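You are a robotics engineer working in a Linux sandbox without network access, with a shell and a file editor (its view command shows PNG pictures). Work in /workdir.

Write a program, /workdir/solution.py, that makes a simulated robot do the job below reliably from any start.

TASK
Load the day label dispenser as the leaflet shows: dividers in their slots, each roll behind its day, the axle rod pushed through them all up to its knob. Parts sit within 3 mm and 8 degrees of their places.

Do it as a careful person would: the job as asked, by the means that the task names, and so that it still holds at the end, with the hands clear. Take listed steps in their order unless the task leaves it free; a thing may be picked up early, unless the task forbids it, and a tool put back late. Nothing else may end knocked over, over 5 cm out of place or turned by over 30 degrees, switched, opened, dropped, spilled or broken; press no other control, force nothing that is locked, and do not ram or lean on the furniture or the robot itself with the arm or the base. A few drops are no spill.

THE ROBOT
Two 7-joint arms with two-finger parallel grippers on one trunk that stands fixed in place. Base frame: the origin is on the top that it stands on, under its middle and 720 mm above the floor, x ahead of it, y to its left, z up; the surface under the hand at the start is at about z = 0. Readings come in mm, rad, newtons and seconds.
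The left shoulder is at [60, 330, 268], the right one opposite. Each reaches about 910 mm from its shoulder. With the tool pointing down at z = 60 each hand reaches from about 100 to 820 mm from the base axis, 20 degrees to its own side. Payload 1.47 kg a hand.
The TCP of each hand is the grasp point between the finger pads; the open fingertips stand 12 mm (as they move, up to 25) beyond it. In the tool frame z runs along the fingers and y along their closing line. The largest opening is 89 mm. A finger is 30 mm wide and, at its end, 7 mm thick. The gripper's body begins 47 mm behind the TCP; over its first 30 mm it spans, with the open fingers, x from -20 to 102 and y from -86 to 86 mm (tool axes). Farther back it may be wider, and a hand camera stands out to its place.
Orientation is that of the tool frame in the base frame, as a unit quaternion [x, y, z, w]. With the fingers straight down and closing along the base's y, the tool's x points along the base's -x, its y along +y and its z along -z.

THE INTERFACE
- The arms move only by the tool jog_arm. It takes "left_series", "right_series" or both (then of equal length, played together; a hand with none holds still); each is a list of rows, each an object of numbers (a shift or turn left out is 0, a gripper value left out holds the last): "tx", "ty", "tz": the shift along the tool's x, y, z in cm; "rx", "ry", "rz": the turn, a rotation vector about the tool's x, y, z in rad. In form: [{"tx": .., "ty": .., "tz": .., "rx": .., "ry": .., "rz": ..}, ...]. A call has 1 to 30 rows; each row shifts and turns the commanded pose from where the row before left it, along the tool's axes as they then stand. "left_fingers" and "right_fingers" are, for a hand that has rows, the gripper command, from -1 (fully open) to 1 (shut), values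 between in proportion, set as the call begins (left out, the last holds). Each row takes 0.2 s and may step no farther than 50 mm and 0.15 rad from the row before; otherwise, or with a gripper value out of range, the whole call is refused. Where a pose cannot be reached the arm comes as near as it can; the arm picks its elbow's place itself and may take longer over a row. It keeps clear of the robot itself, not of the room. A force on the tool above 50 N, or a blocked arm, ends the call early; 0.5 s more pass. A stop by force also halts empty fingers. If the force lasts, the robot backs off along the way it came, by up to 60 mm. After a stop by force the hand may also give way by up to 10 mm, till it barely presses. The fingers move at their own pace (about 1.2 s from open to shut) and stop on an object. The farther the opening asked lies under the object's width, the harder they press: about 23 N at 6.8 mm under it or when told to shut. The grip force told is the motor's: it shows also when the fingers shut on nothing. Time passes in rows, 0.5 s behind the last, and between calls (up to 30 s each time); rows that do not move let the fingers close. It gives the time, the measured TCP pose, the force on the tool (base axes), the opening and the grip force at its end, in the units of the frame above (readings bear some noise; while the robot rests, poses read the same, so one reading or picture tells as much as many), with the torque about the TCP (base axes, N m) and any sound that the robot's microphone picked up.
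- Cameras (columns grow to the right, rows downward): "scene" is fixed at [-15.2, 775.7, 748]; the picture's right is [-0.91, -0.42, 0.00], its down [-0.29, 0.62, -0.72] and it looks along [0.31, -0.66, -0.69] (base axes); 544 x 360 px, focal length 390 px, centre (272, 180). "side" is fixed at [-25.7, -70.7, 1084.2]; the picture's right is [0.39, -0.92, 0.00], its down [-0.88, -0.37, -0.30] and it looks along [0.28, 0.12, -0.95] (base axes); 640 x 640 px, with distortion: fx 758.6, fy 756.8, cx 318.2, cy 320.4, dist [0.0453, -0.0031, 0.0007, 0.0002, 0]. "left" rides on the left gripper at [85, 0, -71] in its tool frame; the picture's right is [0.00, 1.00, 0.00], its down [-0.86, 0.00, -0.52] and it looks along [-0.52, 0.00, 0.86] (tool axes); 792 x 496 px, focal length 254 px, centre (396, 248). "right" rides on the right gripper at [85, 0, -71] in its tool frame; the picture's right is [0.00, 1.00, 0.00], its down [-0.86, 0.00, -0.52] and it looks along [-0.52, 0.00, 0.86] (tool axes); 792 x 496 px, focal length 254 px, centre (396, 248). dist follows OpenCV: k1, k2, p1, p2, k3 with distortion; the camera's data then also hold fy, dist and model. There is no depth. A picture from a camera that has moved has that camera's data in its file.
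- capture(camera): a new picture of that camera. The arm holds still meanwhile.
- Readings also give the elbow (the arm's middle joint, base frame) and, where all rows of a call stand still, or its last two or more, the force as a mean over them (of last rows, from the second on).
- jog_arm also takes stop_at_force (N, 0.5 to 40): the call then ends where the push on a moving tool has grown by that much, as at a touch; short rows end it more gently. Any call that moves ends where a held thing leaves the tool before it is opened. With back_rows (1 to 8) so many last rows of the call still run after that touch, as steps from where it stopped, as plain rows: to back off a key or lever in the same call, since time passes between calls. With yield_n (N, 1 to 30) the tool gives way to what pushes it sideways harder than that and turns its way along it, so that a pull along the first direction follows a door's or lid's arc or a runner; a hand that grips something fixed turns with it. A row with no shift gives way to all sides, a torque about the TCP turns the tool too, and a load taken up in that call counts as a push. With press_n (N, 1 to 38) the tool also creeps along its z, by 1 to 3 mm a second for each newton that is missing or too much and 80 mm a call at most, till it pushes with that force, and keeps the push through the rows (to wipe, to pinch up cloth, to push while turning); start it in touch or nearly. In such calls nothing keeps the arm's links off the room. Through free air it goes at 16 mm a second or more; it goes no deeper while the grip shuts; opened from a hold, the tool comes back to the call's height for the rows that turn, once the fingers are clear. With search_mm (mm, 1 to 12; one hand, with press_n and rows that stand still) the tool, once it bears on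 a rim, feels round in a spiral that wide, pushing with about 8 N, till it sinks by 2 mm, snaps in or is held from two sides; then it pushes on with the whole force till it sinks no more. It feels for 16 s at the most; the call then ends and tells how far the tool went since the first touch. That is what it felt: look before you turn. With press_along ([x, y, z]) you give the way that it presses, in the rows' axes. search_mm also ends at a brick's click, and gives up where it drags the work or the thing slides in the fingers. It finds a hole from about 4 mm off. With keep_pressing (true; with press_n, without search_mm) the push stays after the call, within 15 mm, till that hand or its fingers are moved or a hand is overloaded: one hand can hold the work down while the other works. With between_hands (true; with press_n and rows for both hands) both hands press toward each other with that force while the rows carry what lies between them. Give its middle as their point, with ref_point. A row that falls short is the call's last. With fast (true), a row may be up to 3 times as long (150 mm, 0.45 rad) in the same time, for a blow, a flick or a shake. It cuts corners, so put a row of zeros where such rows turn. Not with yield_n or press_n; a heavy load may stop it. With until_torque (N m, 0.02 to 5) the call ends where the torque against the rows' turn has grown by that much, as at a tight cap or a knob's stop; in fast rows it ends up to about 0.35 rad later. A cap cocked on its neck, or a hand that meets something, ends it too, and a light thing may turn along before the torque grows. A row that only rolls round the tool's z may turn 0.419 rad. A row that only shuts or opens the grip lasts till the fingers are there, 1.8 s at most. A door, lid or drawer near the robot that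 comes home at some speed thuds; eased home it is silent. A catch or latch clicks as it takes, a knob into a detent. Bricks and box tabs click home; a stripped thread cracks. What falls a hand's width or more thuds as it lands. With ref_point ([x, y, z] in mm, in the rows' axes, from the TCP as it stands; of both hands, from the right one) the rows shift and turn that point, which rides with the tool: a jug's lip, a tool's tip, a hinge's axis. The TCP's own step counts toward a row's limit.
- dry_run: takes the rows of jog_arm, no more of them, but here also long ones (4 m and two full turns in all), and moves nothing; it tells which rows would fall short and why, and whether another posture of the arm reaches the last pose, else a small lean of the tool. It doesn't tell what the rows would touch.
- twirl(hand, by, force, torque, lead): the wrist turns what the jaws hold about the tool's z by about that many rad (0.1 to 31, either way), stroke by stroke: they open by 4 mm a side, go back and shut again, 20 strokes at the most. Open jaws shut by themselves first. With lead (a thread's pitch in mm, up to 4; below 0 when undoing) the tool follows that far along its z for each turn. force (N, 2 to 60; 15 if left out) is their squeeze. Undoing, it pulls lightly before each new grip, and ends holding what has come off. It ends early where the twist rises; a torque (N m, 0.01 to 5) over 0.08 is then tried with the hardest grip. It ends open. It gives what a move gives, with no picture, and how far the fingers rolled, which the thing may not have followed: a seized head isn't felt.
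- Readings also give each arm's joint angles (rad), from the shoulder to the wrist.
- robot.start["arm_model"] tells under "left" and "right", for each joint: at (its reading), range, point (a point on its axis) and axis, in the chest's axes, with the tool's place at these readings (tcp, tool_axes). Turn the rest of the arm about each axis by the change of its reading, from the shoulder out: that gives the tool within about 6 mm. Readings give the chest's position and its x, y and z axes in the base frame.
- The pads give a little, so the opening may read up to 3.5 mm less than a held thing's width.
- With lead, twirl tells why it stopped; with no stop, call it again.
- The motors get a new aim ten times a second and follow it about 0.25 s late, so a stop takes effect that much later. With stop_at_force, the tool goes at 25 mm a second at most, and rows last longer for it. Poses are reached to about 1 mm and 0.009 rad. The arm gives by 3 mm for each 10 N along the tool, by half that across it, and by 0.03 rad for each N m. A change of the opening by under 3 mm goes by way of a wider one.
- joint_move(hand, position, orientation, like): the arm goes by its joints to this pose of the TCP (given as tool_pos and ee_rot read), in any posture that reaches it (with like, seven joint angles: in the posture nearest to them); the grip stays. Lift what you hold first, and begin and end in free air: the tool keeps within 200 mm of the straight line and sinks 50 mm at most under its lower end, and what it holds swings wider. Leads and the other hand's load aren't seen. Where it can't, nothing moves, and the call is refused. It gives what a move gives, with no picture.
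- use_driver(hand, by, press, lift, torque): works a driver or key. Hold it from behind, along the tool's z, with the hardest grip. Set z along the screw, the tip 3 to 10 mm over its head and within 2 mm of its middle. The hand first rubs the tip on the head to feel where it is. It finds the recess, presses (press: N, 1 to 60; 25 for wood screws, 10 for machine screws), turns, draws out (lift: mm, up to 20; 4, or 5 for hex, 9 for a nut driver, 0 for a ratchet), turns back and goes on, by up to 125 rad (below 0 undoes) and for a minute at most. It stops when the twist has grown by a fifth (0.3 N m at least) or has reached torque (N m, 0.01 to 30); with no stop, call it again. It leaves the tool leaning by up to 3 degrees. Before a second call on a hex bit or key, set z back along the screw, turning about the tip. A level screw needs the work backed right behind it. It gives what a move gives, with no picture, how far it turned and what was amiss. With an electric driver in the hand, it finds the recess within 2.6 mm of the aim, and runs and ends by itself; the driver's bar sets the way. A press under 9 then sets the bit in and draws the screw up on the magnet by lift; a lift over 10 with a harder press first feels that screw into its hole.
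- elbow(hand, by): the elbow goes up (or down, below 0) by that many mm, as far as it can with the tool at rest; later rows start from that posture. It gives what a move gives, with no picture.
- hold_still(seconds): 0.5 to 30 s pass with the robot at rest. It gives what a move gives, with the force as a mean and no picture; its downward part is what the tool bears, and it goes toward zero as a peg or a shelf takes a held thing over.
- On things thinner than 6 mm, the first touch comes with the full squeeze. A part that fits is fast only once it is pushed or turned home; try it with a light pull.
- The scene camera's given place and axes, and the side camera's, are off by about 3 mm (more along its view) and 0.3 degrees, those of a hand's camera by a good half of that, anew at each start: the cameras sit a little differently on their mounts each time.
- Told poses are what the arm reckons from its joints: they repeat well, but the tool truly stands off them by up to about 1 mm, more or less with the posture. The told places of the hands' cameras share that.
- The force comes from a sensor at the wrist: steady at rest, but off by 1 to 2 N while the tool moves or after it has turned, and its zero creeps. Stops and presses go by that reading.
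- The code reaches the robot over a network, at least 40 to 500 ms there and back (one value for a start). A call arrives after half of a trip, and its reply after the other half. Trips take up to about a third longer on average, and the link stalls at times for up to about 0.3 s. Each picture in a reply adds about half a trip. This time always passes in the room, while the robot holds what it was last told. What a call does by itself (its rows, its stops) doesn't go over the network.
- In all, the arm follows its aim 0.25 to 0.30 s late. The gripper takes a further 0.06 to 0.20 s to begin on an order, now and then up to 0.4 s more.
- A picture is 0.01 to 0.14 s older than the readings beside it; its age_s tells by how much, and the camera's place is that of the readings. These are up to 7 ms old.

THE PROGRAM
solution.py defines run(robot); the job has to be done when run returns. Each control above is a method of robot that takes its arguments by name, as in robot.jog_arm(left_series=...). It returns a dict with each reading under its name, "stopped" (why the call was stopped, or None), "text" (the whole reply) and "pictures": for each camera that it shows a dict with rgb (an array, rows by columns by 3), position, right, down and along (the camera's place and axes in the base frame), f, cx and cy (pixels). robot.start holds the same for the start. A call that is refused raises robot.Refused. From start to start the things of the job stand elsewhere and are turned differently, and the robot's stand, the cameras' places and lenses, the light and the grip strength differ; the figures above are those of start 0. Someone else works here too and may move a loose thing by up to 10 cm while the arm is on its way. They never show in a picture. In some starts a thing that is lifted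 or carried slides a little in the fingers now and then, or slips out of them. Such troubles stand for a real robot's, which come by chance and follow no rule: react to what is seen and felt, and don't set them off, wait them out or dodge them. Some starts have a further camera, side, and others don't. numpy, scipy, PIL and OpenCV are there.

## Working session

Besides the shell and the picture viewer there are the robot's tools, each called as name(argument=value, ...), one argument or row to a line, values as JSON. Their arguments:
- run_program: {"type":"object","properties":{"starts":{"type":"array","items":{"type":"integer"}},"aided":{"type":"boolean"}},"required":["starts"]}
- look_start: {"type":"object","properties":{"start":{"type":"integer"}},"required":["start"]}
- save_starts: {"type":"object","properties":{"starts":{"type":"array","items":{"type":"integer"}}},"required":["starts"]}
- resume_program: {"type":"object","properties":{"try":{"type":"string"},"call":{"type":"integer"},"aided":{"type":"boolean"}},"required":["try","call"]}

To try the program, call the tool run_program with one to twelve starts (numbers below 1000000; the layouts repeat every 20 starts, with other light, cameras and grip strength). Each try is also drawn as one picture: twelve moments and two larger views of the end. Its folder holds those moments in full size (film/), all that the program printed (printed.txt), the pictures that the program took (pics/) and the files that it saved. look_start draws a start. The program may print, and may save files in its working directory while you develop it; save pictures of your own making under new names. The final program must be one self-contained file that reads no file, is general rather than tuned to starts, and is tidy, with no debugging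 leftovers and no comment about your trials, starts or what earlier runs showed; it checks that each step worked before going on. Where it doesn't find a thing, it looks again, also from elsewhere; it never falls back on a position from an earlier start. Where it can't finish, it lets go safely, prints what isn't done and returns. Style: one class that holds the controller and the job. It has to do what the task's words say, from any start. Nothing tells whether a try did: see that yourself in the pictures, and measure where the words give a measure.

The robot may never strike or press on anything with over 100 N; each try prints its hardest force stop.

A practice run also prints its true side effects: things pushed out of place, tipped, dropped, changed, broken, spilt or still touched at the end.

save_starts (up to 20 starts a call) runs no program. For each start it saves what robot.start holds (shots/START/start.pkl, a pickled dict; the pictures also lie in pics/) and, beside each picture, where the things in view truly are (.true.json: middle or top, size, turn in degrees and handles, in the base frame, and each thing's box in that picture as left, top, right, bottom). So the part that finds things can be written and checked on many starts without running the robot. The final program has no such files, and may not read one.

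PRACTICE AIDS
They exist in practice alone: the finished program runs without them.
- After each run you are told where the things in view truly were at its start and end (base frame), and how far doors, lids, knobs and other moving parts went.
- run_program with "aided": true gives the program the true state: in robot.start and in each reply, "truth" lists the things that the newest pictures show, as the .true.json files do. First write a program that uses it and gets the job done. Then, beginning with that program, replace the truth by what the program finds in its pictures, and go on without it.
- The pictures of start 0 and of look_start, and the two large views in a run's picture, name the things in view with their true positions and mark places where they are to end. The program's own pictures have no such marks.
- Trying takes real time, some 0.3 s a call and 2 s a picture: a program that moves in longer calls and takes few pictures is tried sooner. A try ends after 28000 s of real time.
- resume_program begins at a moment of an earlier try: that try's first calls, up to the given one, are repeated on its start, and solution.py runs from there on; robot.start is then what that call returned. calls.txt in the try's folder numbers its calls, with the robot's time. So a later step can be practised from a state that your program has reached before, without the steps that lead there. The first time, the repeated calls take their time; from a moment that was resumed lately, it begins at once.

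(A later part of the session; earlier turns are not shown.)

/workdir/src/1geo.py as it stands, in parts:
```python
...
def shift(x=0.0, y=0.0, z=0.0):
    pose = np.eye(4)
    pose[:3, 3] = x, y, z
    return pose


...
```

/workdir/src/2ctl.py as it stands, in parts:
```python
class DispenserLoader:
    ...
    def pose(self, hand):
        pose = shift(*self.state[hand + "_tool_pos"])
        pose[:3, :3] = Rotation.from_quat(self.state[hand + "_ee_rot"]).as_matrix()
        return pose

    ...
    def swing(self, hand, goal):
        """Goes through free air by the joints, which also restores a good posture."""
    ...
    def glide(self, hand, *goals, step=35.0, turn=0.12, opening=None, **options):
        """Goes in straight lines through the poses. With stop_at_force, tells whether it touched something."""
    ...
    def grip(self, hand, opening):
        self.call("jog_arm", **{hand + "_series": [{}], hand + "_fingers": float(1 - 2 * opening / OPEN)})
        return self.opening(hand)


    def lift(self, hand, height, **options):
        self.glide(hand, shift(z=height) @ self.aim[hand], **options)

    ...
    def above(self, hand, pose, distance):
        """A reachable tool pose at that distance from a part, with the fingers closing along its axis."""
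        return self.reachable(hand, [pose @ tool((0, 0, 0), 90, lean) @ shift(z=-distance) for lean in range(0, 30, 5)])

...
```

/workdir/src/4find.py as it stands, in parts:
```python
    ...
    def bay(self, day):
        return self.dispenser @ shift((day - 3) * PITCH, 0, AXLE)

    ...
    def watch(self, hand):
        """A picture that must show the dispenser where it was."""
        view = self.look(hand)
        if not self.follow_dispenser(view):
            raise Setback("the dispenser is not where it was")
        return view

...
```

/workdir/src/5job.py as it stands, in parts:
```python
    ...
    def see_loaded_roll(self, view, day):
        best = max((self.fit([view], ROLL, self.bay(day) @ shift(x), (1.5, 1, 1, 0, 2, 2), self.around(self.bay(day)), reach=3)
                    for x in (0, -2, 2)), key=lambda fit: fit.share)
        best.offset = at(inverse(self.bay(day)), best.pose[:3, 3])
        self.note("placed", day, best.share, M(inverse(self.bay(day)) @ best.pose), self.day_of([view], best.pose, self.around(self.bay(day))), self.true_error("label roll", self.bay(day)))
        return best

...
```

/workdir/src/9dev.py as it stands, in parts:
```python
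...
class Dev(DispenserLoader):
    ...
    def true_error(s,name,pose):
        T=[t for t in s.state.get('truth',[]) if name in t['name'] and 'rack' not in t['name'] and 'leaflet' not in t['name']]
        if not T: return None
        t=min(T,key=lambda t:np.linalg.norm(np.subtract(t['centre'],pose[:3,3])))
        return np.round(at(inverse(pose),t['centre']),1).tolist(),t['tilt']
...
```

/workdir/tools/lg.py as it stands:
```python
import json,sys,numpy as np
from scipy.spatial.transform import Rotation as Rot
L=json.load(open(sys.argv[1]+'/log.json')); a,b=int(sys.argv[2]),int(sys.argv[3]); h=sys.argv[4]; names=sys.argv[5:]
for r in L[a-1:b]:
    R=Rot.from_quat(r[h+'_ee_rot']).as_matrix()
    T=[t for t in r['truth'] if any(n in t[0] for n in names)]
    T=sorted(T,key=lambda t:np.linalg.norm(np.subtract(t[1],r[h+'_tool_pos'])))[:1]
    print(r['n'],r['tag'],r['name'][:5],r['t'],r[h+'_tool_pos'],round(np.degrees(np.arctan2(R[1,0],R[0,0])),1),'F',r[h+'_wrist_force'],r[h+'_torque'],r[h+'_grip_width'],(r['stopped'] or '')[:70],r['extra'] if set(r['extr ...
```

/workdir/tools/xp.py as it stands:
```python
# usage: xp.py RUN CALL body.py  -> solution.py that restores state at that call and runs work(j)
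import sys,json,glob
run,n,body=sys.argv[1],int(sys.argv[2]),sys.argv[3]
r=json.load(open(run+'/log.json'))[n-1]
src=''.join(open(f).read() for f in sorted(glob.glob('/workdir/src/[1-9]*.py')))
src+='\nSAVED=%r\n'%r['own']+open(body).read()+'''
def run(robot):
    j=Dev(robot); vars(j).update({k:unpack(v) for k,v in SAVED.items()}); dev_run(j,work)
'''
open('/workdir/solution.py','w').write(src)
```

run_program(
  starts=[55,56,57,58,59,60,61,62,63,64,65,66],
  aided=true,
)

```text
start 55: the program ran to its end; ended at 632 s after 362 calls; force stops 0; side effects: none; picture: runs/017_start55/film.png
truly, at the start (base frame, mm): label dispenser middle [172.0, 132.0, 40.0], turned -78.0 degrees; monday label roll middle [297.0, 443.0, 35.0], turned -6.0 degrees; tuesday label roll middle [187.0, 397.0, 35.0], turned -6.0 degrees; wednesday label roll middle [284.0, 328.0, 35.0], turned -6.0 degrees; thursday label roll middle [200.0, 512.0, 35.0], turned -6.0 degrees; friday label roll middle [290.0, 386.0, 35.0], turned -6.0 degrees; saturday label roll middle [181.0, 339.0, 35.0], turned -6.0 degrees; sunday label roll middle [193.0, 455.0, 35.0], turned -6.0 degrees; divider middle [213.0, -74.0, 38.0], turned -90.0 degrees; divider middle [213.0, -114.0, 38.0], turned -90.0 degrees; divider middle [213.0, -154.0, 38.0], turned -90.0 degrees; divider middle [213.0, -194.0, 38.0], turned -90.0 degrees; divider middle [213.0, -234.0, 38.0], turned -90.0 degrees; divider middle [213.0, -274.0, 38.0], turned -90.0 degrees; axle rod middle [309.0, -174.0, 28.0], turned -180.0 degrees; day label leaflet middle [490.0, 134.0, 133.0], turned -87.0 degrees
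truly, at the end (base frame, mm): label dispenser middle [235.0, 137.0, 40.0], turned -90.0 degrees; monday label roll middle [240.0, 238.0, 47.0], turned -180.0 degrees; tuesday label roll middle [240.0, 204.0, 47.0], turned 1.0 degrees; wednesday label roll middle [239.0, 170.0, 47.0], turned 1.0 degrees; thursday label roll middle [239.0, 140.0, 47.0], turned 0.0 degrees; friday label roll middle [239.0, 102.0, 47.0], turned 0.0 degrees; saturday label roll middle [239.0, 68.0, 47.0], turned 1.0 degrees; sunday label roll middle [241.0, 34.0, 47.0], turned 0.0 degrees; divider middle [239.0, 223.0, 50.0], turned -90.0 degrees; divider middle [240.0, 189.0, 50.0], turned -90.0 degrees; divider middle [240.0, 154.0, 50.0], turned -90.0 degrees; divider middle [240.0, 119.0, 50.0], turned -89.0 degrees; divider middle [241.0, 87.0, 50.0], turned -90.0 degrees; divider middle [241.0, 52.0, 50.0], turned -90.0 degrees; axle rod middle [241.0, 125.0, 46.0], turned -180.0 degrees; roll cradle middle [243.0, 420.0, 15.0], turned -96.0 degrees
DONE

start 56: the program ran to its end; ended at 774 s after 470 calls; force stops 0; side effects: none; picture: runs/017_start56/film.png
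truly, at the start (base frame, mm): label dispenser middle [254.0, 4.0, 40.0], turned 143.0 degrees; monday label roll middle [317.0, 322.0, 35.0], turned -1.0 degrees; tuesday label roll middle [212.0, 265.0, 35.0], turned -1.0 degrees; wednesday label roll middle [315.0, 206.0, 35.0], turned -1.0 degrees; thursday label roll middle [215.0, 381.0, 35.0], turned -1.0 degrees; friday label roll middle [316.0, 264.0, 35.0], turned -1.0 degrees; saturday label roll middle [211.0, 208.0, 35.0], turned -1.0 degrees; sunday label roll middle [213.0, 323.0, 35.0], turned -1.0 degrees; divider middle [252.0, -205.0, 38.0], turned -92.0 degrees; divider middle [250.0, -245.0, 38.0], turned -92.0 degrees; divider middle [249.0, -285.0, 38.0], turned -92.0 degrees; divider middle [247.0, -325.0, 38.0], turned -92.0 degrees; divider middle [246.0, -365.0, 38.0], turned -92.0 degrees; divider middle [244.0, -405.0, 38.0], turned -92.0 degrees; axle rod middle [343.0, -309.0, 28.0], turned 178.0 degrees; day label leaflet middle [565.0, 26.0, 133.0], turned -92.0 degrees
truly, at the end (base frame, mm): label dispenser middle [235.0, 7.0, 40.0], turned -90.0 degrees; monday label roll middle [241.0, 108.0, 47.0], turned 0.0 degrees; tuesday label roll middle [239.0, 74.0, 47.0], turned 0.0 degrees; wednesday label roll middle [239.0, 40.0, 47.0], turned 0.0 degrees; thursday label roll middle [239.0, 6.0, 47.0], turned 0.0 degrees; friday label roll middle [239.0, -28.0, 47.0], turned 0.0 degrees; saturday label roll middle [240.0, -61.0, 47.0], turned 0.0 degrees; sunday label roll middle [241.0, -95.0, 47.0], turned 1.0 degrees; divider middle [240.0, 93.0, 50.0], turned -90.0 degrees; divider middle [240.0, 59.0, 50.0], turned -90.0 degrees; divider middle [240.0, 24.0, 50.0],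 turned -90.0 degrees; divider middle [240.0, -10.0, 50.0], turned -90.0 degrees; divider middle [240.0, -43.0, 50.0], turned -90.0 degrees; divider middle [240.0, -77.0, 50.0], turned -90.0 degrees; axle rod middle [241.0, -4.0, 46.0], turned 180.0 degrees; roll cradle middle [266.0, 294.0, 15.0], turned -91.0 degrees
213 the Tuesday roll slipped out of the left hand
288 the Thursday roll slipped out of the left hand
DONE

start 57: the program ran to its end; ended at 718 s after 400 calls; force stops 0; side effects: none; picture: runs/017_start57/film.png
truly, at the start (base frame, mm): label dispenser middle [236.0, 109.0, 40.0], turned 175.0 degrees; monday label roll middle [316.0, 415.0, 35.0], turned 2.0 degrees; tuesday label roll middle [213.0, 354.0, 35.0], turned 2.0 degrees; wednesday label roll middle [319.0, 299.0, 35.0], turned 2.0 degrees; thursday label roll middle [210.0, 470.0, 35.0], turned 2.0 degrees; friday label roll middle [317.0, 357.0, 35.0], turned 2.0 degrees; saturday label roll middle [215.0, 296.0, 35.0], turned 2.0 degrees; sunday label roll middle [212.0, 412.0, 35.0], turned 2.0 degrees; divider middle [209.0, -107.0, 38.0], turned -81.0 degrees; divider middle [215.0, -147.0, 38.0], turned -81.0 degrees; divider middle [222.0, -186.0, 38.0], turned -81.0 degrees; divider middle [228.0, -226.0, 38.0], turned -81.0 degrees; divider middle [235.0, -265.0, 38.0], turned -81.0 degrees; divider middle [241.0, -305.0, 38.0], turned -81.0 degrees; axle rod middle [319.0, -191.0, 28.0], turned -171.0 degrees; day label leaflet middle [528.0, 186.0, 133.0], turned -95.0 degrees
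truly, at the end (base frame, mm): label dispenser middle [234.0, 115.0, 40.0], turned -90.0 degrees; monday label roll middle [241.0, 216.0, 47.0], turned 180.0 degrees; tuesday label roll middle [241.0, 182.0, 47.0], turned 0.0 degrees; wednesday label roll middle [239.0, 149.0, 47.0], turned -1.0 degrees; thursday label roll middle [240.0, 115.0, 47.0], turned 0.0 degrees; friday label roll middle [238.0, 80.0, 47.0], turned 0.0 degrees; saturday label roll middle [240.0, 47.0, 47.0], turned 0.0 degrees; sunday label roll middle [239.0, 16.0, 47.0], turned 0.0 degrees; divider middle [240.0, 201.0, 50.0], turned -90.0 degrees; divider middle [240.0, 167.0, 50.0], turned -90.0 degrees; divider middle [240.0, 132.0, 50.0], turned -90.0 degrees; divider middle [239.0, 98.0, 50.0], turned -91.0 degrees; divider middle [239.0, 64.0, 50.0], turned -90.0 degrees; divider middle [238.0, 32.0, 50.0], turned -90.0 degrees; axle rod middle [240.0, 103.0, 46.0], turned 180.0 degrees; roll cradle middle [265.0, 385.0, 15.0], turned -88.0 degrees
45 the dispenser is not where it was
DONE

start 58: the program ran to its end; ended at 653 s after 393 calls; force stops 0; side effects: none; picture: runs/017_start58/film.png
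truly, at the start (base frame, mm): label dispenser middle [321.0, 105.0, 40.0], turned -80.0 degrees; monday label roll middle [328.0, 430.0, 35.0], turned -6.0 degrees; tuesday label roll middle [219.0, 382.0, 35.0], turned -6.0 degrees; wednesday label roll middle [317.0, 314.0, 35.0], turned -6.0 degrees; thursday label roll middle [230.0, 498.0, 35.0], turned -6.0 degrees; friday label roll middle [323.0, 372.0, 35.0], turned -6.0 degrees; saturday label roll middle [214.0, 324.0, 35.0], turned -6.0 degrees; sunday label roll middle [225.0, 440.0, 35.0], turned -6.0 degrees; divider middle [249.0, -114.0, 38.0], turned -100.0 degrees; divider middle [242.0, -153.0, 38.0], turned -100.0 degrees; divider middle [235.0, -193.0, 38.0], turned -100.0 degrees; divider middle [228.0, -232.0, 38.0], turned -100.0 degrees; divider middle [221.0, -271.0, 38.0], turned -100.0 degrees; divider middle [214.0, -311.0, 38.0], turned -100.0 degrees; axle rod middle [325.0, -229.0, 28.0], turned 170.0 degrees; day label leaflet middle [552.0, 196.0, 133.0], turned -104.0 degrees
truly, at the end (base frame, mm): label dispenser middle [235.0, 115.0, 40.0], turned -90.0 degrees; monday label roll middle [240.0, 217.0, 47.0], turned -179.0 degrees; tuesday label roll middle [241.0, 182.0, 47.0], turned 0.0 degrees; wednesday label roll middle [241.0, 149.0, 47.0], turned -180.0 degrees; thursday label roll middle [239.0, 115.0, 47.0], turned 3.0 degrees; friday label roll middle [240.0, 81.0, 47.0], turned 1.0 degrees; saturday label roll middle [240.0, 47.0, 47.0], turned 0.0 degrees; sunday label roll middle [239.0, 13.0, 47.0], turned -2.0 degrees; divider middle [240.0, 201.0, 49.0], turned -90.0 degrees; divider middle [240.0, 167.0, 50.0], turned -90.0 degrees; divider middle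 [240.0, 131.0, 50.0], turned -90.0 degrees; divider middle [239.0, 97.0, 50.0], turned -90.0 degrees; divider middle [239.0, 63.0, 50.0], turned -90.0 degrees; divider middle [240.0, 30.0, 50.0], turned -90.0 degrees; axle rod middle [240.0, 103.0, 46.0], turned 180.0 degrees; roll cradle middle [274.0, 406.0, 15.0], turned -96.0 degrees
220 the Wednesday roll slipped out of the left hand
DONE

start 59: the program ran to its end; ended at 575 s after 404 calls; force stops 0; side effects: none; picture: runs/017_start59/film.png
truly, at the start (base frame, mm): label dispenser middle [251.0, 148.0, 40.0], turned -109.0 degrees; monday label roll middle [352.0, 485.0, 35.0], turned -1.0 degrees; tuesday label roll middle [247.0, 429.0, 35.0], turned -1.0 degrees; wednesday label roll middle [350.0, 369.0, 35.0], turned -1.0 degrees; thursday label roll middle [249.0, 545.0, 35.0], turned -1.0 degrees; friday label roll middle [351.0, 427.0, 35.0], turned -1.0 degrees; saturday label roll middle [246.0, 371.0, 35.0], turned -1.0 degrees; sunday label roll middle [248.0, 487.0, 35.0], turned -1.0 degrees; divider middle [268.0, -75.0, 38.0], turned -91.0 degrees; divider middle [267.0, -115.0, 38.0], turned -91.0 degrees; divider middle [267.0, -155.0, 38.0], turned -91.0 degrees; divider middle [266.0, -195.0, 38.0], turned -91.0 degrees; divider middle [265.0, -235.0, 38.0], turned -91.0 degrees; divider middle [265.0, -275.0, 38.0], turned -91.0 degrees; axle rod middle [362.0, -177.0, 28.0], turned 179.0 degrees; day label leaflet middle [579.0, 190.0, 133.0], turned -91.0 degrees
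truly, at the end (base frame, mm): label dispenser middle [235.0, 156.0, 40.0], turned -90.0 degrees; monday label roll middle [241.0, 257.0, 47.0], turned 179.0 degrees; tuesday label roll middle [240.0, 223.0, 47.0], turned -1.0 degrees; wednesday label roll middle [240.0, 189.0, 47.0], turned 2.0 degrees; thursday label roll middle [239.0, 153.0, 47.0], turned 0.0 degrees; friday label roll middle [239.0, 122.0, 47.0], turned -1.0 degrees; saturday label roll middle [240.0, 88.0, 47.0], turned 0.0 degrees; sunday label roll middle [239.0, 55.0, 47.0], turned 0.0 degrees; divider middle [240.0, 242.0, 50.0], turned -90.0 degrees; divider middle [240.0, 208.0, 50.0], turned -90.0 degrees; divider middle [240.0, 173.0, 50.0], turned -90.0 degrees; divider middle [240.0, 139.0, 50.0], turned -90.0 degrees; divider middle [240.0, 105.0, 50.0], turned -90.0 degrees; divider middle [240.0, 73.0, 50.0], turned -90.0 degrees; axle rod middle [241.0, 144.0, 46.0], turned 180.0 degrees; roll cradle middle [300.0, 457.0, 15.0], turned -91.0 degrees
308 the Sunday roll slipped out of the left hand
DONE

start 60: the program ran to its end; ended at 554 s after 364 calls; force stops 0; side effects: none; picture: runs/017_start60/film.png
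truly, at the start (base frame, mm): label dispenser middle [240.0, 161.0, 40.0], turned 164.0 degrees; monday label roll middle [323.0, 429.0, 35.0], turned 5.0 degrees; tuesday label roll middle [225.0, 361.0, 35.0], turned 5.0 degrees; wednesday label roll middle [334.0, 313.0, 35.0], turned 5.0 degrees; thursday label roll middle [214.0, 477.0, 35.0], turned 5.0 degrees; friday label roll middle [328.0, 371.0, 35.0], turned 5.0 degrees; saturday label roll middle [230.0, 303.0, 35.0], turned 5.0 degrees; sunday label roll middle [219.0, 419.0, 35.0], turned 5.0 degrees; divider middle [256.0, -108.0, 38.0], turned -101.0 degrees; divider middle [249.0, -147.0, 38.0], turned -101.0 degrees; divider middle [242.0, -187.0, 38.0], turned -101.0 degrees; divider middle [234.0, -226.0, 38.0], turned -101.0 degrees; divider middle [227.0, -265.0, 38.0], turned -101.0 degrees; divider middle [219.0, -305.0, 38.0], turned -101.0 degrees; axle rod middle [332.0, -224.0, 28.0], turned 169.0 degrees; roll cradle middle [274.0, 395.0, 15.0], turned -85.0 degrees
truly, at the end (base frame, mm): label dispenser middle [234.0, 112.0, 40.0], turned -90.0 degrees; monday label roll middle [238.0, 214.0, 47.0], turned 1.0 degrees; tuesday label roll middle [240.0, 179.0, 47.0], turned 0.0 degrees; wednesday label roll middle [238.0, 145.0, 47.0], turned 0.0 degrees; thursday label roll middle [238.0, 112.0, 47.0], turned 0.0 degrees; friday label roll middle [238.0, 78.0, 47.0], turned 0.0 degrees; saturday label roll middle [240.0, 45.0, 47.0], turned -1.0 degrees; sunday label roll middle [240.0, 11.0, 47.0], turned 0.0 degrees; divider middle [239.0, 198.0, 50.0], turned -90.0 degrees; divider middle [239.0, 164.0, 50.0], turned -90.0 degrees; divider middle [239.0, 129.0, 50.0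], turned -90.0 degrees; divider middle [240.0, 95.0, 50.0], turned -90.0 degrees; divider middle [239.0, 61.0, 50.0], turned -90.0 degrees; divider middle [239.0, 27.0, 50.0], turned -90.0 degrees; axle rod middle [240.0, 100.0, 46.0], turned -180.0 degrees; roll cradle middle [274.0, 395.0, 15.0], turned -85.0 degrees
DONE

start 61: the program ran to its end; ended at 672 s after 364 calls; force stops 0; side effects: none; picture: runs/017_start61/film.png
truly, at the start (base frame, mm): label dispenser middle [223.0, 80.0, 40.0], turned -102.0 degrees; monday label roll middle [346.0, 380.0, 35.0], turned -6.0 degrees; tuesday label roll middle [236.0, 333.0, 35.0], turned -6.0 degrees; wednesday label roll middle [333.0, 264.0, 35.0], turned -6.0 degrees; thursday label roll middle [248.0, 448.0, 35.0], turned -6.0 degrees; friday label roll middle [339.0, 322.0, 35.0], turned -6.0 degrees; saturday label roll middle [230.0, 275.0, 35.0], turned -6.0 degrees; sunday label roll middle [242.0, 391.0, 35.0], turned -6.0 degrees; divider middle [223.0, -127.0, 38.0], turned -94.0 degrees; divider middle [220.0, -166.0, 38.0], turned -94.0 degrees; divider middle [217.0, -206.0, 38.0], turned -94.0 degrees; divider middle [215.0, -246.0, 38.0], turned -94.0 degrees; divider middle [212.0, -286.0, 38.0], turned -94.0 degrees; divider middle [209.0, -326.0, 38.0], turned -94.0 degrees; axle rod middle [311.0, -233.0, 28.0], turned 176.0 degrees; day label leaflet middle [553.0, 150.0, 133.0], turned -87.0 degrees
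truly, at the end (base frame, mm): label dispenser middle [235.0, 81.0, 40.0], turned -90.0 degrees; monday label roll middle [239.0, 182.0, 47.0], turned 0.0 degrees; tuesday label roll middle [241.0, 148.0, 47.0], turned 0.0 degrees; wednesday label roll middle [239.0, 114.0, 47.0], turned -1.0 degrees; thursday label roll middle [239.0, 81.0, 47.0], turned 0.0 degrees; friday label roll middle [239.0, 47.0, 47.0], turned 0.0 degrees; saturday label roll middle [240.0, 13.0, 47.0], turned 2.0 degrees; sunday label roll middle [241.0, -20.0, 47.0], turned 1.0 degrees; divider middle [241.0, 167.0, 50.0], turned -90.0 degrees; divider middle [240.0, 132.0, 50.0], turned -90.0 degrees; divider middle [240.0, 98.0, 50.0], turned -90.0 degrees; divider middle [241.0, 64.0, 50.0], turned -90.0 degrees; divider middle [240.0, 30.0, 50.0], turned -90.0 degrees; divider middle [240.0, -4.0, 50.0], turned -90.0 degrees; axle rod middle [241.0, 69.0, 46.0], turned -180.0 degrees; roll cradle middle [292.0, 356.0, 15.0], turned -96.0 degrees
DONE

start 62: the program ran to its end; ended at 774 s after 469 calls; force stops 0; side effects: none; picture: runs/017_start62/film.png
truly, at the start (base frame, mm): label dispenser middle [217.0, 94.0, 40.0], turned -76.0 degrees; monday label roll middle [327.0, 414.0, 35.0], turned 0.0 degrees; tuesday label roll middle [223.0, 356.0, 35.0], turned 0.0 degrees; wednesday label roll middle [327.0, 298.0, 35.0], turned 0.0 degrees; thursday label roll middle [223.0, 472.0, 35.0], turned 0.0 degrees; friday label roll middle [327.0, 356.0, 35.0], turned 0.0 degrees; saturday label roll middle [223.0, 298.0, 35.0], turned 0.0 degrees; sunday label roll middle [223.0, 414.0, 35.0], turned 0.0 degrees; divider middle [263.0, -124.0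, 38.0], turned -90.0 degrees; divider middle [263.0, -164.0, 38.0], turned -90.0 degrees; divider middle [263.0, -204.0, 38.0], turned -90.0 degrees; divider middle [263.0, -244.0, 38.0], turned -90.0 degrees; divider middle [263.0, -284.0, 38.0], turned -90.0 degrees; divider middle [263.0, -324.0, 38.0], turned -90.0 degrees; axle rod middle [359.0, -224.0, 28.0], turned -180.0 degrees; day label leaflet middle [540.0, 183.0, 133.0], turned -76.0 degrees
truly, at the end (base frame, mm): label dispenser middle [234.0, 96.0, 40.0], turned -90.0 degrees; monday label roll middle [238.0, 198.0, 47.0], turned 0.0 degrees; tuesday label roll middle [240.0, 163.0, 47.0], turned 0.0 degrees; wednesday label roll middle [238.0, 129.0, 47.0], turned 1.0 degrees; thursday label roll middle [238.0, 94.0, 47.0], turned 0.0 degrees; friday label roll middle [239.0, 62.0, 47.0], turned 2.0 degrees; saturday label roll middle [241.0, 28.0, 47.0], turned 0.0 degrees; sunday label roll middle [239.0, -5.0, 47.0], turned 0.0 degrees; divider middle [239.0, 183.0, 50.0], turned -90.0 degrees; divider middle [240.0, 148.0, 50.0], turned -89.0 degrees; divider middle [240.0, 113.0, 50.0], turned -90.0 degrees; divider middle [240.0, 79.0, 50.0], turned -90.0 degrees; divider middle [240.0, 46.0, 50.0], turned -90.0 degrees; divider middle [240.0, 12.0, 50.0], turned -89.0 degrees; axle rod middle [240.0, 85.0, 46.0], turned -180.0 degrees; divider rack middle [303.0, -219.0, 15.0], turned -90.0 degrees
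439 the knob of the rod is not seen
455 the knob of the rod is not seen
462 the knob of the rod is not seen
469 the knob of the rod is not seen
SETBACK the knob of the rod is not seen

start 63: the program ran to its end; ended at 941 s after 494 calls; force stops 0; side effects: none; picture: runs/017_start63/film.png
truly, at the start (base frame, mm): label dispenser middle [282.0, 141.0, 40.0], turned 58.0 degrees; monday label roll middle [319.0, 454.0, 35.0], turned 0.0 degrees; tuesday label roll middle [215.0, 396.0, 35.0], turned 0.0 degrees; wednesday label roll middle [319.0, 338.0, 35.0], turned 0.0 degrees; thursday label roll middle [215.0, 512.0, 35.0], turned 0.0 degrees; friday label roll middle [319.0, 396.0, 35.0], turned 0.0 degrees; saturday label roll middle [215.0, 338.0, 35.0], turned 0.0 degrees; sunday label roll middle [215.0, 454.0, 35.0], turned 0.0 degrees; divider middle [214.0, -60.0, 38.0], turned -89.0 degrees; divider middle [214.0, -100.0, 38.0], turned -89.0 degrees; divider middle [215.0, -140.0, 38.0], turned -89.0 degrees; divider middle [215.0, -180.0, 38.0], turned -89.0 degrees; divider middle [216.0, -220.0, 38.0], turned -89.0 degrees; divider middle [216.0, -260.0, 38.0], turned -89.0 degrees; axle rod middle [311.0, -159.0, 28.0], turned -179.0 degrees; divider rack middle [255.0, -161.0, 15.0], turned -89.0 degrees
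truly, at the end (base frame, mm): label dispenser middle [235.0, 149.0, 40.0], turned -90.0 degrees; monday label roll middle [240.0, 250.0, 47.0], turned 180.0 degrees; tuesday label roll middle [239.0, 217.0, 47.0], turned 1.0 degrees; wednesday label roll middle [239.0, 182.0, 47.0], turned 2.0 degrees; thursday label roll middle [239.0, 149.0, 47.0], turned 0.0 degrees; friday label roll middle [239.0, 116.0, 47.0], turned 0.0 degrees; saturday label roll middle [240.0, 81.0, 47.0], turned 0.0 degrees; sunday label roll middle [240.0, 47.0, 47.0], turned 0.0 degrees; divider middle [240.0, 235.0, 50.0], turned -90.0 degrees; divider middle [239.0, 201.0, 50.0], turned -90.0 degrees; divider middle [240.0, 165.0, 50.0], turned -90.0 degrees; divider middle [240.0, 132.0, 50.0], turned -90.0 degrees; divider middle [240.0, 100.0, 49.0], turned -90.0 degrees; divider middle [240.0, 64.0, 50.0], turned -90.0 degrees; axle rod middle [240.0, 138.0, 46.0], turned -180.0 degrees; roll cradle middle [268.0, 425.0, 15.0], turned -90.0 degrees
442 the knob of the rod stays 29 mm from the wall
476 the knob of the rod stays 30 mm from the wall
DONE

start 64: the program ran to its end; ended at 566 s after 378 calls; force stops 0; side effects: none; picture: runs/017_start64/film.png
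truly, at the start (base frame, mm): label dispenser middle [232.0, 134.0, 40.0], turned 174.0 degrees; monday label roll middle [344.0, 398.0, 35.0], turned -4.0 degrees; tuesday label roll middle [236.0, 348.0, 35.0], turned -4.0 degrees; wednesday label roll middle [335.0, 282.0, 35.0], turned -4.0 degrees; thursday label roll middle [244.0, 463.0, 35.0], turned -4.0 degrees; friday label roll middle [339.0, 340.0, 35.0], turned -4.0 degrees; saturday label roll middle [232.0, 290.0, 35.0], turned -4.0 degrees; sunday label roll middle [240.0, 405.0, 35.0], turned -4.0 degrees; divider middle [240.0, -113.0, 38.0], turned -96.0 degrees; divider middle [236.0, -153.0, 38.0], turned -96.0 degrees; divider middle [232.0, -193.0, 38.0], turned -96.0 degrees; divider middle [229.0, -232.0, 38.0], turned -96.0 degrees; divider middle [225.0, -272.0, 38.0], turned -96.0 degrees; divider middle [221.0, -312.0, 38.0], turned -96.0 degrees; axle rod middle [326.0, -222.0, 28.0], turned 174.0 degrees; day label leaflet middle [537.0, 85.0, 133.0], turned -91.0 degrees
truly, at the end (base frame, mm): label dispenser middle [234.0, 99.0, 40.0], turned -90.0 degrees; monday label roll middle [238.0, 200.0, 47.0], turned -2.0 degrees; tuesday label roll middle [239.0, 168.0, 47.0], turned 0.0 degrees; wednesday label roll middle [238.0, 134.0, 47.0], turned 0.0 degrees; thursday label roll middle [238.0, 99.0, 47.0], turned 0.0 degrees; friday label roll middle [239.0, 65.0, 47.0], turned 0.0 degrees; saturday label roll middle [240.0, 32.0, 47.0], turned -1.0 degrees; sunday label roll middle [240.0, -2.0, 47.0], turned -1.0 degrees; divider middle [239.0, 185.0, 50.0], turned -90.0 degrees; divider middle [239.0, 152.0, 50.0], turned -90.0 degrees; divider middle [239.0, 116.0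, 50.0], turned -90.0 degrees; divider middle [240.0, 82.0, 50.0], turned -90.0 degrees; divider middle [239.0, 49.0, 50.0], turned -90.0 degrees; divider middle [240.0, 15.0, 50.0], turned -90.0 degrees; axle rod middle [240.0, 88.0, 46.0], turned -180.0 degrees; roll cradle middle [291.0, 373.0, 15.0], turned -94.0 degrees
DONE

start 65: the program ran to its end; ended at 670 s after 437 calls; force stops 0; side effects: none; picture: runs/017_start65/film.png
truly, at the start (base frame, mm): label dispenser middle [235.0, 118.0, 40.0], turned 141.0 degrees; monday label roll middle [320.0, 404.0, 35.0], turned -4.0 degrees; tuesday label roll middle [212.0, 354.0, 35.0], turned -4.0 degrees; wednesday label roll middle [311.0, 288.0, 35.0], turned -4.0 degrees; thursday label roll middle [220.0, 470.0, 35.0], turned -4.0 degrees; friday label roll middle [315.0, 346.0, 35.0], turned -4.0 degrees; saturday label roll middle [207.0, 296.0, 35.0], turned -4.0 degrees; sunday label roll middle [216.0, 412.0, 35.0], turned -4.0 degrees; divider middle [244.0, -118.0, 38.0], turned -96.0 degrees; divider middle [240.0, -158.0, 38.0], turned -96.0 degrees; divider middle [236.0, -198.0, 38.0], turned -96.0 degrees; divider middle [233.0, -238.0, 38.0], turned -96.0 degrees; divider middle [229.0, -277.0, 38.0], turned -96.0 degrees; divider middle [225.0, -317.0, 38.0], turned -96.0 degrees; axle rod middle [330.0, -227.0, 28.0], turned 174.0 degrees; day label leaflet middle [545.0, 182.0, 133.0], turned -93.0 degrees
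truly, at the end (base frame, mm): label dispenser middle [234.0, 97.0, 40.0], turned -90.0 degrees; monday label roll middle [237.0, 199.0, 47.0], turned 0.0 degrees; tuesday label roll middle [238.0, 166.0, 47.0], turned 0.0 degrees; wednesday label roll middle [238.0, 131.0, 47.0], turned 0.0 degrees; thursday label roll middle [238.0, 98.0, 47.0], turned 1.0 degrees; friday label roll middle [238.0, 67.0, 47.0], turned 0.0 degrees; saturday label roll middle [240.0, 32.0, 47.0], turned 0.0 degrees; sunday label roll middle [244.0, 36.0, 89.0], turned -72.0 degrees; divider middle [239.0, 181.0, 50.0], turned -89.0 degrees; divider middle [239.0, 148.0, 50.0], turned -90.0 degrees; divider middle [239.0, 114.0, 50.0], turned -90.0 degrees; divider middle [239.0, 82.0, 50.0], turned -90.0 degrees; divider middle [240.0, 50.0, 49.0], turned -90.0 degrees; divider middle [239.0, 10.0, 49.0], turned -90.0 degrees; axle rod middle [329.0, -226.0, 28.0], turned 174.0 degrees; divider rack middle [274.0, -222.0, 15.0], turned -96.0 degrees
320 the Sunday roll slipped out of the left hand
361 the dividers keep leaning into the Sunday bay
399 the dividers keep leaning into the Sunday bay
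437 the dividers keep leaning into the Sunday bay
SETBACK the dividers keep leaning into the Sunday bay

start 66: the program ran to its end; ended at 634 s after 389 calls; force stops 0; side effects: none; picture: runs/017_start66/film.png
truly, at the start (base frame, mm): label dispenser middle [239.0, 125.0, 40.0], turned 29.0 degrees; monday label roll middle [326.0, 435.0, 35.0], turned 1.0 degrees; tuesday label roll middle [224.0, 374.0, 35.0], turned 1.0 degrees; wednesday label roll middle [329.0, 319.0, 35.0], turned 1.0 degrees; thursday label roll middle [221.0, 490.0, 35.0], turned 1.0 degrees; friday label roll middle [328.0, 377.0, 35.0], turned 1.0 degrees; saturday label roll middle [225.0, 316.0, 35.0], turned 1.0 degrees; sunday label roll middle [222.0, 432.0, 35.0], turned 1.0 degrees; divider middle [250.0, -119.0, 38.0], turned -92.0 degrees; divider middle [249.0, -159.0, 38.0], turned -92.0 degrees; divider middle [247.0, -199.0, 38.0], turned -92.0 degrees; divider middle [246.0, -239.0, 38.0], turned -92.0 degrees; divider middle [244.0, -279.0, 38.0], turned -92.0 degrees; divider middle [243.0, -319.0, 38.0], turned -92.0 degrees; axle rod middle [342.0, -223.0, 28.0], turned 178.0 degrees; day label leaflet middle [585.0, 164.0, 133.0], turned -92.0 degrees
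truly, at the end (base frame, mm): label dispenser middle [236.0, 111.0, 40.0], turned -90.0 degrees; monday label roll middle [240.0, 214.0, 47.0], turned -1.0 degrees; tuesday label roll middle [241.0, 180.0, 47.0], turned 0.0 degrees; wednesday label roll middle [240.0, 146.0, 47.0], turned 0.0 degrees; thursday label roll middle [240.0, 112.0, 47.0], turned 0.0 degrees; friday label roll middle [240.0, 78.0, 47.0], turned 0.0 degrees; saturday label roll middle [242.0, 44.0, 47.0], turned 0.0 degrees; sunday label roll middle [242.0, 11.0, 47.0], turned -1.0 degrees; divider middle [241.0, 198.0, 50.0], turned -90.0 degrees; divider middle [241.0, 164.0, 50.0], turned -90.0 degrees; divider middle [241.0, 128.0, 50.0], turned -90.0 degrees; divider middle [241.0, 94.0, 50.0], turned -90.0 degrees; divider middle [241.0, 61.0, 50.0], turned -90.0 degrees; divider middle [241.0, 27.0, 50.0], turned -90.0 degrees; axle rod middle [242.0, 100.0, 46.0], turned -180.0 degrees; divider rack middle [287.0, -220.0, 15.0], turned -92.0 degrees
368 the knob of the rod is not seen
375 the knob of the rod is not seen
382 the knob of the rod is not seen
389 the knob of the rod is not seen
SETBACK the knob of the rod is not seen
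```

```bash
cd /workdir; python3 tools/ev.py 017 | cut -c1-200
```

```text
017_start55 362 str 0 seats 6 rolls [0.4, 0.6, 0.8, -3.0, 1.2, 1.4, 1.6] div [-1.5, -1.3, -0.1, 1.1, -0.7, 0.5] rod [12.]
017_start56 470 str 5 seats 6 rolls [0.4, 0.6, 0.8, 1.0, 1.2, 0.4, 0.6] div [-1.5, -1.3, -0.1, 0.1, -0.7, -0.5] rod [11.]
     213 TROUBLE the Tuesday roll slipped out of the left hand
     288 TROUBLE the Thursday roll slipped out of the left hand
      slide 371 saturday label ['set_roll:954'] d=[-1.0, 0.0, 7.0] tilt 90 t=618.1 held 4s z=166
017_start57 400 str 2 seats 6 rolls [0.4, 0.6, -0.2, 0.0, 1.2, 0.4, -2.4] div [-1.5, -1.3, -0.1, 0.1, 0.3, -1.5] rod [12.]
     45 TROUBLE the dispenser is not where it was
017_start58 393 str 0 seats 7 rolls [-0.6, 0.6, -0.2, 0.0, 0.2, 0.4, 0.6] div [-1.5, -1.3, 0.9, 1.1, 1.3, 0.5] rod [12.]
     220 TROUBLE the Wednesday roll slipped out of the left hand
      slide 204 tuesday label ['set_roll:958'] d=[-0.0, 0.0, 7.0] tilt 90 t=348.9 held 8s z=106
      slide 131 divider ['set_divider:877', 'carry:333'] d=[2.0, -0.0, 2.0] tilt 2 t=232.8 held 12s z=97
017_start59 403 str 1 seats 7 rolls [0.4, 0.6, 0.8, 3.0, 0.2, 0.4, -0.4] div [-1.5, -1.3, -0.1, 0.1, 0.3, -1.5] rod [12.]
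     308 TROUBLE the Sunday roll slipped out of the left hand
      slide 89 divider ['fetch_divider:835', 'lift:317'] d=[1.0, -0.0, 2.0] tilt 1 t=142.5 held 1s z=154
      slide 92 divider ['set_divider:869', 'carry:333'] d=[2.0, 0.0, 6.0] tilt 3 t=149.1 held 8s z=154
017_start60 364 str 0 seats 6 rolls [-0.6, 0.6, 0.8, 0.0, 0.2, -0.6, -0.4] div [-1.5, -1.3, -0.1, 0.1, 0.3, 0.5] rod [12.]
017_start61 364 str 0 seats 6 rolls [0.4, 0.6, 0.8, 0.0, 0.2, 0.4, -0.4] div [-1.5, -0.3, -0.1, 0.1, 0.3, 0.5] rod [12.]
017_start62 469 str 8 seats 7 rolls [-0.6, 0.6, 0.8, 2.0, 0.2, 0.4, -0.4] div [-2.5, -1.3, -0.1, 0.1, -0.7, -0.5] rod [11.]
     439 TROUBLE the knob of the rod is not seen
     455 TROUBLE the knob of the rod is not seen
     462 TROUBLE the knob of the rod is not seen
     469 TROUBLE the knob of the rod is not seen
017_start63 494 str 8 seats 6 rolls [0.4, -0.4, 0.8, 0.0, -0.8, 0.4, 0.6] div [-1.5, -1.3, 0.9, 0.1, -1.7, 0.5] rod [11.]
     442 TROUBLE the knob of the rod stays 29 mm from the wall
     476 TROUBLE the knob of the rod stays 30 mm from the wall
017_start64 378 str 2 seats 6 rolls [0.4, -1.4, -1.2, 0.0, 0.2, -0.6, -0.4] div [-1.5, -2.3, -0.1, 0.1, -0.7, -0.5] rod [11.]
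017_start65 437 str 17 seats 6 rolls [-0.6, -1.4, -0.2, -1.0, -3.8, -2.6, -40.4] div [0.5, -0.3, -0.1, -1.9, -3.7, 2.5] rod [323.]
     320 TROUBLE the Sunday roll slipped out of the left hand
     361 TROUBLE the dividers keep leaning into the Sunday bay
     399 TROUBLE the dividers keep leaning into the Sunday bay
     437 TROUBLE the dividers keep leaning into the Sunday bay
      slide 178 monday label ['set_roll:954'] d=[-1.0, 0.0, 3.0] tilt 90 t=312.9 held 3s z=165
      slide 198 tuesday label ['fetch_roll:942', 'lift:317'] d=[2.0, -0.0, 3.0] tilt 90 t=338.8 held 1s z=167
      slide 319 sunday label ['fetch_roll:942', 'lift:317'] d=[2.0, -0.0, 3.0] tilt 90 t=505.0 held 1s z=167
017_start66 389 str 0 seats 7 rolls [-1.6, -1.4, -1.2, -1.0, -0.8, -0.6, -1.4] div [-2.5, -2.3, -0.1, 0.1, -0.7, -0.5] rod [11.]
     368 TROUBLE the knob of the rod is not seen
     375 TROUBLE the knob of the rod is not seen
     382 TROUBLE the knob of the rod is not seen
     389 TROUBLE the knob of the rod is not seen
```

```bash
cd /workdir; f(){ python3 tools/lg.py runs/017_start$1 $2 $3 left $4 | sed -E 's/glide:[0-9]+ //; s/ F \[[^]]*\] \[[^]]*\]//' | cut -c1-230; echo; }; f 56 210 214 tuesday; f 56 285 289 thursday; f 58 218 221 wednesday; f 59 306 309 sunday; f 65 318 321 sunday; for s in 55 59 62; do grep -E " (roll 3|placed 3)" runs/017_start$s/notes.txt | cut -c1-150; done; grep -E " (roll 6|placed 6)" runs/017_start57/notes.txt
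```

```text
210 set_roll:952 fetch_roll:938 jog_a 366.7 [222.6, 263.9, 114.4] -1.6 41.4   [([212.0, 265.0, 35.0], -1.0, 90)]
211 set_roll:952 fetch_roll:939 jog_a 369.0 [222.9, 263.8, 74.4] -1.7 41.4   [([212.0, 265.0, 35.0], -1.0, 90)]
212 set_roll:952 fetch_roll:940 take:321 grip:312 jog_a 370.6 [222.9, 263.8, 74.5] -1.7 24.7   [([213.0, 264.0, 35.0], -1.0, 90)]
213 set_roll:952 fetch_roll:941 lift:317 jog_a 371.9 [222.5, 264.0, 105.0] -1.7 0.0   [([212.0, 267.0, 35.0], -1.0, 90)]
214 trouble:1168 hold_ 374.6 [222.7, 263.8, 105.1] -1.7 0.0   [([212.0, 267.0, 35.0], -1.0, 90)]

285 set_roll:952 fetch_roll:938 jog_a 484.8 [225.4, 380.7, 114.7] -1.9 41.4   [([215.0, 381.0, 35.0], -1.0, 90)]
286 set_roll:952 fetch_roll:939 jog_a 487.1 [225.3, 380.5, 75.0] -1.9 41.4   [([215.0, 381.0, 35.0], -1.0, 90)]
287 set_roll:952 fetch_roll:940 take:321 grip:312 jog_a 488.7 [225.2, 380.4, 75.0] -1.9 25.1   [([215.0, 380.0, 35.0], 1.0, 90)]
288 set_roll:952 fetch_roll:941 lift:317 jog_a 490.0 [225.2, 380.1, 105.2] -2.0 0.0   [([215.0, 381.0, 35.0], -2.0, 90)]
289 trouble:1168 hold_ 492.6 [225.3, 380.2, 105.0] -2.0 0.0   [([215.0, 381.0, 35.0], -2.0, 90)]

218 set_roll:952 fetch_roll:939 jog_a 366.0 [316.5, 314.2, 75.4] -5.0 42.4   [([317.0, 314.0, 35.0], -6.0, 90)]
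219 set_roll:952 fetch_roll:940 take:321 grip:312 jog_a 367.6 [317.0, 314.1, 75.7] -5.0 24.8   [([317.0, 314.0, 35.0], -8.0, 90)]
220 set_roll:952 fetch_roll:941 lift:317 jog_a 369.0 [316.6, 314.4, 106.2] -5.0 0.0   [([318.0, 310.0, 35.0], 176.0, 90)]
221 trouble:1168 hold_ 371.7 [316.4, 314.4, 105.8] -5.0 0.0   [([318.0, 310.0, 35.0], 176.0, 90)]

306 set_roll:952 fetch_roll:939 jog_a 424.9 [246.5, 486.8, 75.9] -1.1 41.6   [([248.0, 487.0, 35.0], -1.0, 90)]
307 set_roll:952 fetch_roll:940 take:321 grip:312 jog_a 426.3 [246.5, 486.8, 75.9] -1.1 24.8   [([248.0, 487.0, 35.0], -5.0, 90)]
308 set_roll:952 fetch_roll:941 lift:317 jog_a 427.5 [247.3, 487.2, 106.2] -1.1 1.6   [([248.0, 486.0, 35.0], -1.0, 90)]
309 trouble:1168 hold_ 430.0 [247.2, 487.2, 106.0] -1.3 0.0   [([248.0, 486.0, 35.0], -1.0, 90)]

318 set_roll:952 fetch_roll:941 lift:317 jog_a 503.9 [226.4, 410.7, 105.3] -4.4 24.7   [([215.0, 412.0, 66.0], -8.0, 90)]
319 set_roll:952 fetch_roll:942 lift:317 jog_a 505.0 [226.8, 410.9, 166.8] -4.4 24.7   [([217.0, 412.0, 124.0], -5.0, 90)]
320 set_roll:954 jog_a 508.4 [239.4, -0.5, 165.8] 0.6 0.0 stopped in row 12 (left hand): the held thing left the tool; the comma  [([240.0, 32.0, 89.0], -73.0, 170)]
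321 trouble:1168 hold_ 511.1 [239.4, -0.1, 165.6] 0.6 0.0   [([240.0, 32.0, 89.0], -73.0, 170)]

232 roll 3 2.38 0.57 [[0.2, -0.4, -0.0], 90]
245 placed 3 0.69 [-3.1, -0.7, 1.2, -0.0, -0.1, -0.0] 3 [[-3.7, -1.3, -0.2], 90]
316 placed 3 0.7 [-4.2, -1.1, 0.9, -0.0, 2.3, -1.2] 3 [[-3.7, -1.2, 0.0], 90]
241 roll 3 2.32 0.5 [[0.0, 1.0, -0.0], 90]
254 placed 3 0.56 [2.2, 0.4, 0.3, -0.0, -0.2, 0.1] 3 [[2.6, -0.5, 0.0], 90]
357 placed 3 0.65 [2.3, 0.1, 1.4, 0.0, 0.3, -0.1] 3 [[2.4, -0.1, -0.2], 90]
262 roll 3 2.26 0.51 [[0.4, 0.6, 0.0], 90]
275 placed 3 0.74 [1.8, 0.3, 1.7, -0.0, 0.1, -0.1] 3 [[1.5, -1.2, -0.2], 90]
394 placed 3 0.72 [1.8, 0.5, 1.1, 0.0, -0.3, -0.2] 3 [[1.4, -1.3, -0.1], 90]
332 roll 6 2.24 0.56 [[0.4, 1.3, -0.0], 90]
345 placed 6 0.67 [-3.2, -0.2, 1.3, -0.0, -0.3, 0.0] 6 [[-2.6, 1.0, 0.2], 90]
```

```bash
cd /workdir; for s in 55 56 57 58 59 60 61 62 63 64 66; do echo == $s; grep -E " (knob|pushed)" runs/017_start$s/notes.txt | cut -c1-100 | head -12; done; grep "rod at" runs/017_start63/notes.txt
```

```text
== 55
351 knob 0.47 43 39.9 [[40.5, 1.2, -2.1], 89]
355 pushed [-0.9, -0.2, 0.3]
360 knob 0.42 36 -0.07 [[1.7, 1.1, -0.9], 90]
== 56
459 knob 0.49 43 39.5 [[41.2, 0.9, -1.9], 89]
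463 pushed [-2.5, 0.0, 0.7]
468 knob 0.56 36 0.07 [[2.1, 1.9, -0.7], 90]
== 57
389 knob 0.4 43 36.75 [[41.9, 0.8, -1.4], 89]
393 pushed [-3.1, -0.1, 0.3]
398 knob 0.56 36 0.09 [[3.1, 1.5, -0.3], 90]
== 58
382 knob 0.49 43 36.34 [[38.1, 0.2, -1.8], 89]
386 pushed [-1.4, -0.3, 0.5]
391 knob 0.61 36 -0.09 [[0.8, 0.3, -0.7], 90]
== 59
392 knob 0.56 43 40.13 [[42.1, 0.8, -0.7], 89]
396 pushed [-3.2, -0.5, 0.3]
401 knob 0.36 36 0.11 [[3.0, 1.8, 0.4], 90]
== 60
353 knob 0.3 43 40.09 [[41.9, -0.7, -2.1], 89]
357 pushed [-3.0, 0.1, 0.3]
362 knob 0.36 36 -0.35 [[3.0, 0.3, -1.0], 90]
== 61
353 knob 0.37 43 35.63 [[38.1, 1.3, -1.5], 89]
357 pushed [-3.0, -0.5, 0.8]
362 knob 0.51 37 0.12 [[2.3, 1.2, -0.7], 90]
== 62
430 knob 0.33 43 39.98 [[41.9, 1.1, -2.6], 89]
434 pushed [-2.6, -0.1, 0.4]
439 knob 0.28 36 -0.59 [[2.3, 1.4, -1.5], 90]
439 TROUBLE the knob of the rod is not seen
446 knob 0.32 24 -0.95 [[2.1, 1.4, -1.5], 90]
450 pushed [-2.8, 0.3, 0.5]
455 knob 0.28 36 1.6 [[2.1, 1.5, -1.7], 90]
455 TROUBLE the knob of the rod is not seen
462 knob 0.28 36 1.45 [[1.8, 1.4, -1.5], 90]
462 TROUBLE the knob of the rod is not seen
469 knob 0.28 36 1.44 [[2.2, 1.2, -1.5], 90]
469 TROUBLE the knob of the rod is not seen
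== 63
415 knob 0.42 43 38.2 [[38.9, 1.0, -2.0], 89]
419 pushed [-1.4, -0.2, 0.5]
424 knob 0.4 43 29.42 [[1.0, -0.0, -1.0], 90]
428 pushed [-1.4, -0.1, 0.5]
433 knob 0.42 43 29.61 [[0.8, 0.4, -1.0], 90]
437 pushed [-1.3, 0.2, 0.7]
442 knob 0.4 43 29.48 [[0.8, 0.4, -1.0], 90]
442 TROUBLE the knob of the rod stays 29 mm from the wall
449 knob 0.4 43 29.56 [[1.0, 0.0, -1.0], 90]
453 pushed [-1.4, -0.2, 0.0]
458 knob 0.42 43 29.66 [[1.2, 0.2, -1.2], 90]
462 pushed [-1.8, 0.3, 0.7]
== 64
367 knob 0.4 43 39.26 [[41.5, 1.2, -2.1], 89]
371 pushed [-2.7, 0.0, 0.4]
376 knob 0.39 36 0.04 [[2.5, 1.7, -1.2], 90]
== 66
359 knob 0.37 43 36.86 [[38.2, 0.8, -3.0], 89]
363 pushed [-2.4, -0.5, -0.0]
368 knob 0.24 42 21.26 [[2.7, 1.1, -1.9], 90]
368 TROUBLE the knob of the rod is not seen
375 knob 0.21 42 21.21 [[2.6, 1.1, -1.9], 90]
375 TROUBLE the knob of the rod is not seen
382 knob 0.26 42 21.21 [[2.3, 1.0, -2.0], 90]
382 TROUBLE the knob of the rod is not seen
389 knob 0.26 43 42.91 [[2.6, 0.8, -1.9], 90]
389 TROUBLE the knob of the rod is not seen
402 rod at 234.62 False [-0.3, -0.0, 0.3] [0.0, 0.0] [[1.8, -0.2, -0.2], 90]
403 rod at 199.61 False [-0.1, -0.1, 0.2] [-0.0, 0.1] [[1.8, -0.3, -0.2], 90]
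404 rod at 164.81 False [-0.4, -0.0, 0.1] [-0.0, 0.1] [[1.6, -0.4, -0.2], 90]
405 rod at 129.31 False [-0.3, 0.1, -0.0] [-0.0, 0.1] [[2.1, 0.5, 0.8], 90]
406 rod at 93.31 False [-0.2, -0.0, -0.0] [-0.0, 0.1] [[2.1, -0.6, -0.2], 90]
407 rod at 57.41 False [-0.3, -0.0, 0.3] [-0.0, 0.1] [[2.0, -0.6, -0.2], 90]
408 rod at 37.41 False [-0.4, 0.2, 0.1] [-0.0, 0.2] [[2.0, 0.3, 0.8], 90]
```

```bash
cd /workdir; cat > tmp/x1.py <<'E'
def work(j):
    h='left'
    def off():
        j.glide(h,j.above(h,j.bay(3),105)); v=j.watch(h); f=j.see_loaded_roll(v,3); return float(f.offset[0]), j.true_error('thursday',j.bay(3))
    def drag(x0,dx,wiggle,n,force,press=None):
        start=j.above(h,j.bay(3)@shift(x0),52)
        j.glide(h,shift(z=15)@start,opening=0); j.grip(h,0)
        j.glide(h,shift(z=-3)@start,step=1.5,stop_at_force=force); f0=j.state['left_wrist_force']; z=j.pose(h)[2,3]
        a=j.aim[h]
        goals=[shift(*(j.dispenser[:3,:3]@(dx*k/n,wiggle*(k%2),0)))@a for k in range(1,n+1)]
        j.glide(h,*goals,step=2,**({'press_n':press} if press else {})); f1=j.state['left_wrist_force']; t=j.true_error('thursday',j.bay(3))
        j.lift(h,15,step=5); j.swing(h,j.above(h,j.bay(3),105))
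        return round(z,1),f0,f1,t
    x,t=off(); print(round(x,1),t)
    for wiggle,n,force,press in((0,1,2,None),(0,1,2,4),(6,2,2,None),(6,2,2,4),(10,1,2,3),(4,4,2,3),(0,1,4,None),(8,2,1.5,2)):
        dx=3.0 if x<0 else -3.0
        r=drag(x-np.sign(dx)*4,dx,wiggle,n,force,press); x,t=off(); print((wiggle,n,force,press),dx,r,'->',round(x,1),t)
E
python3 tools/xp.py runs/017_start55 245 tmp/x1.py
```

```text
(no output)
```

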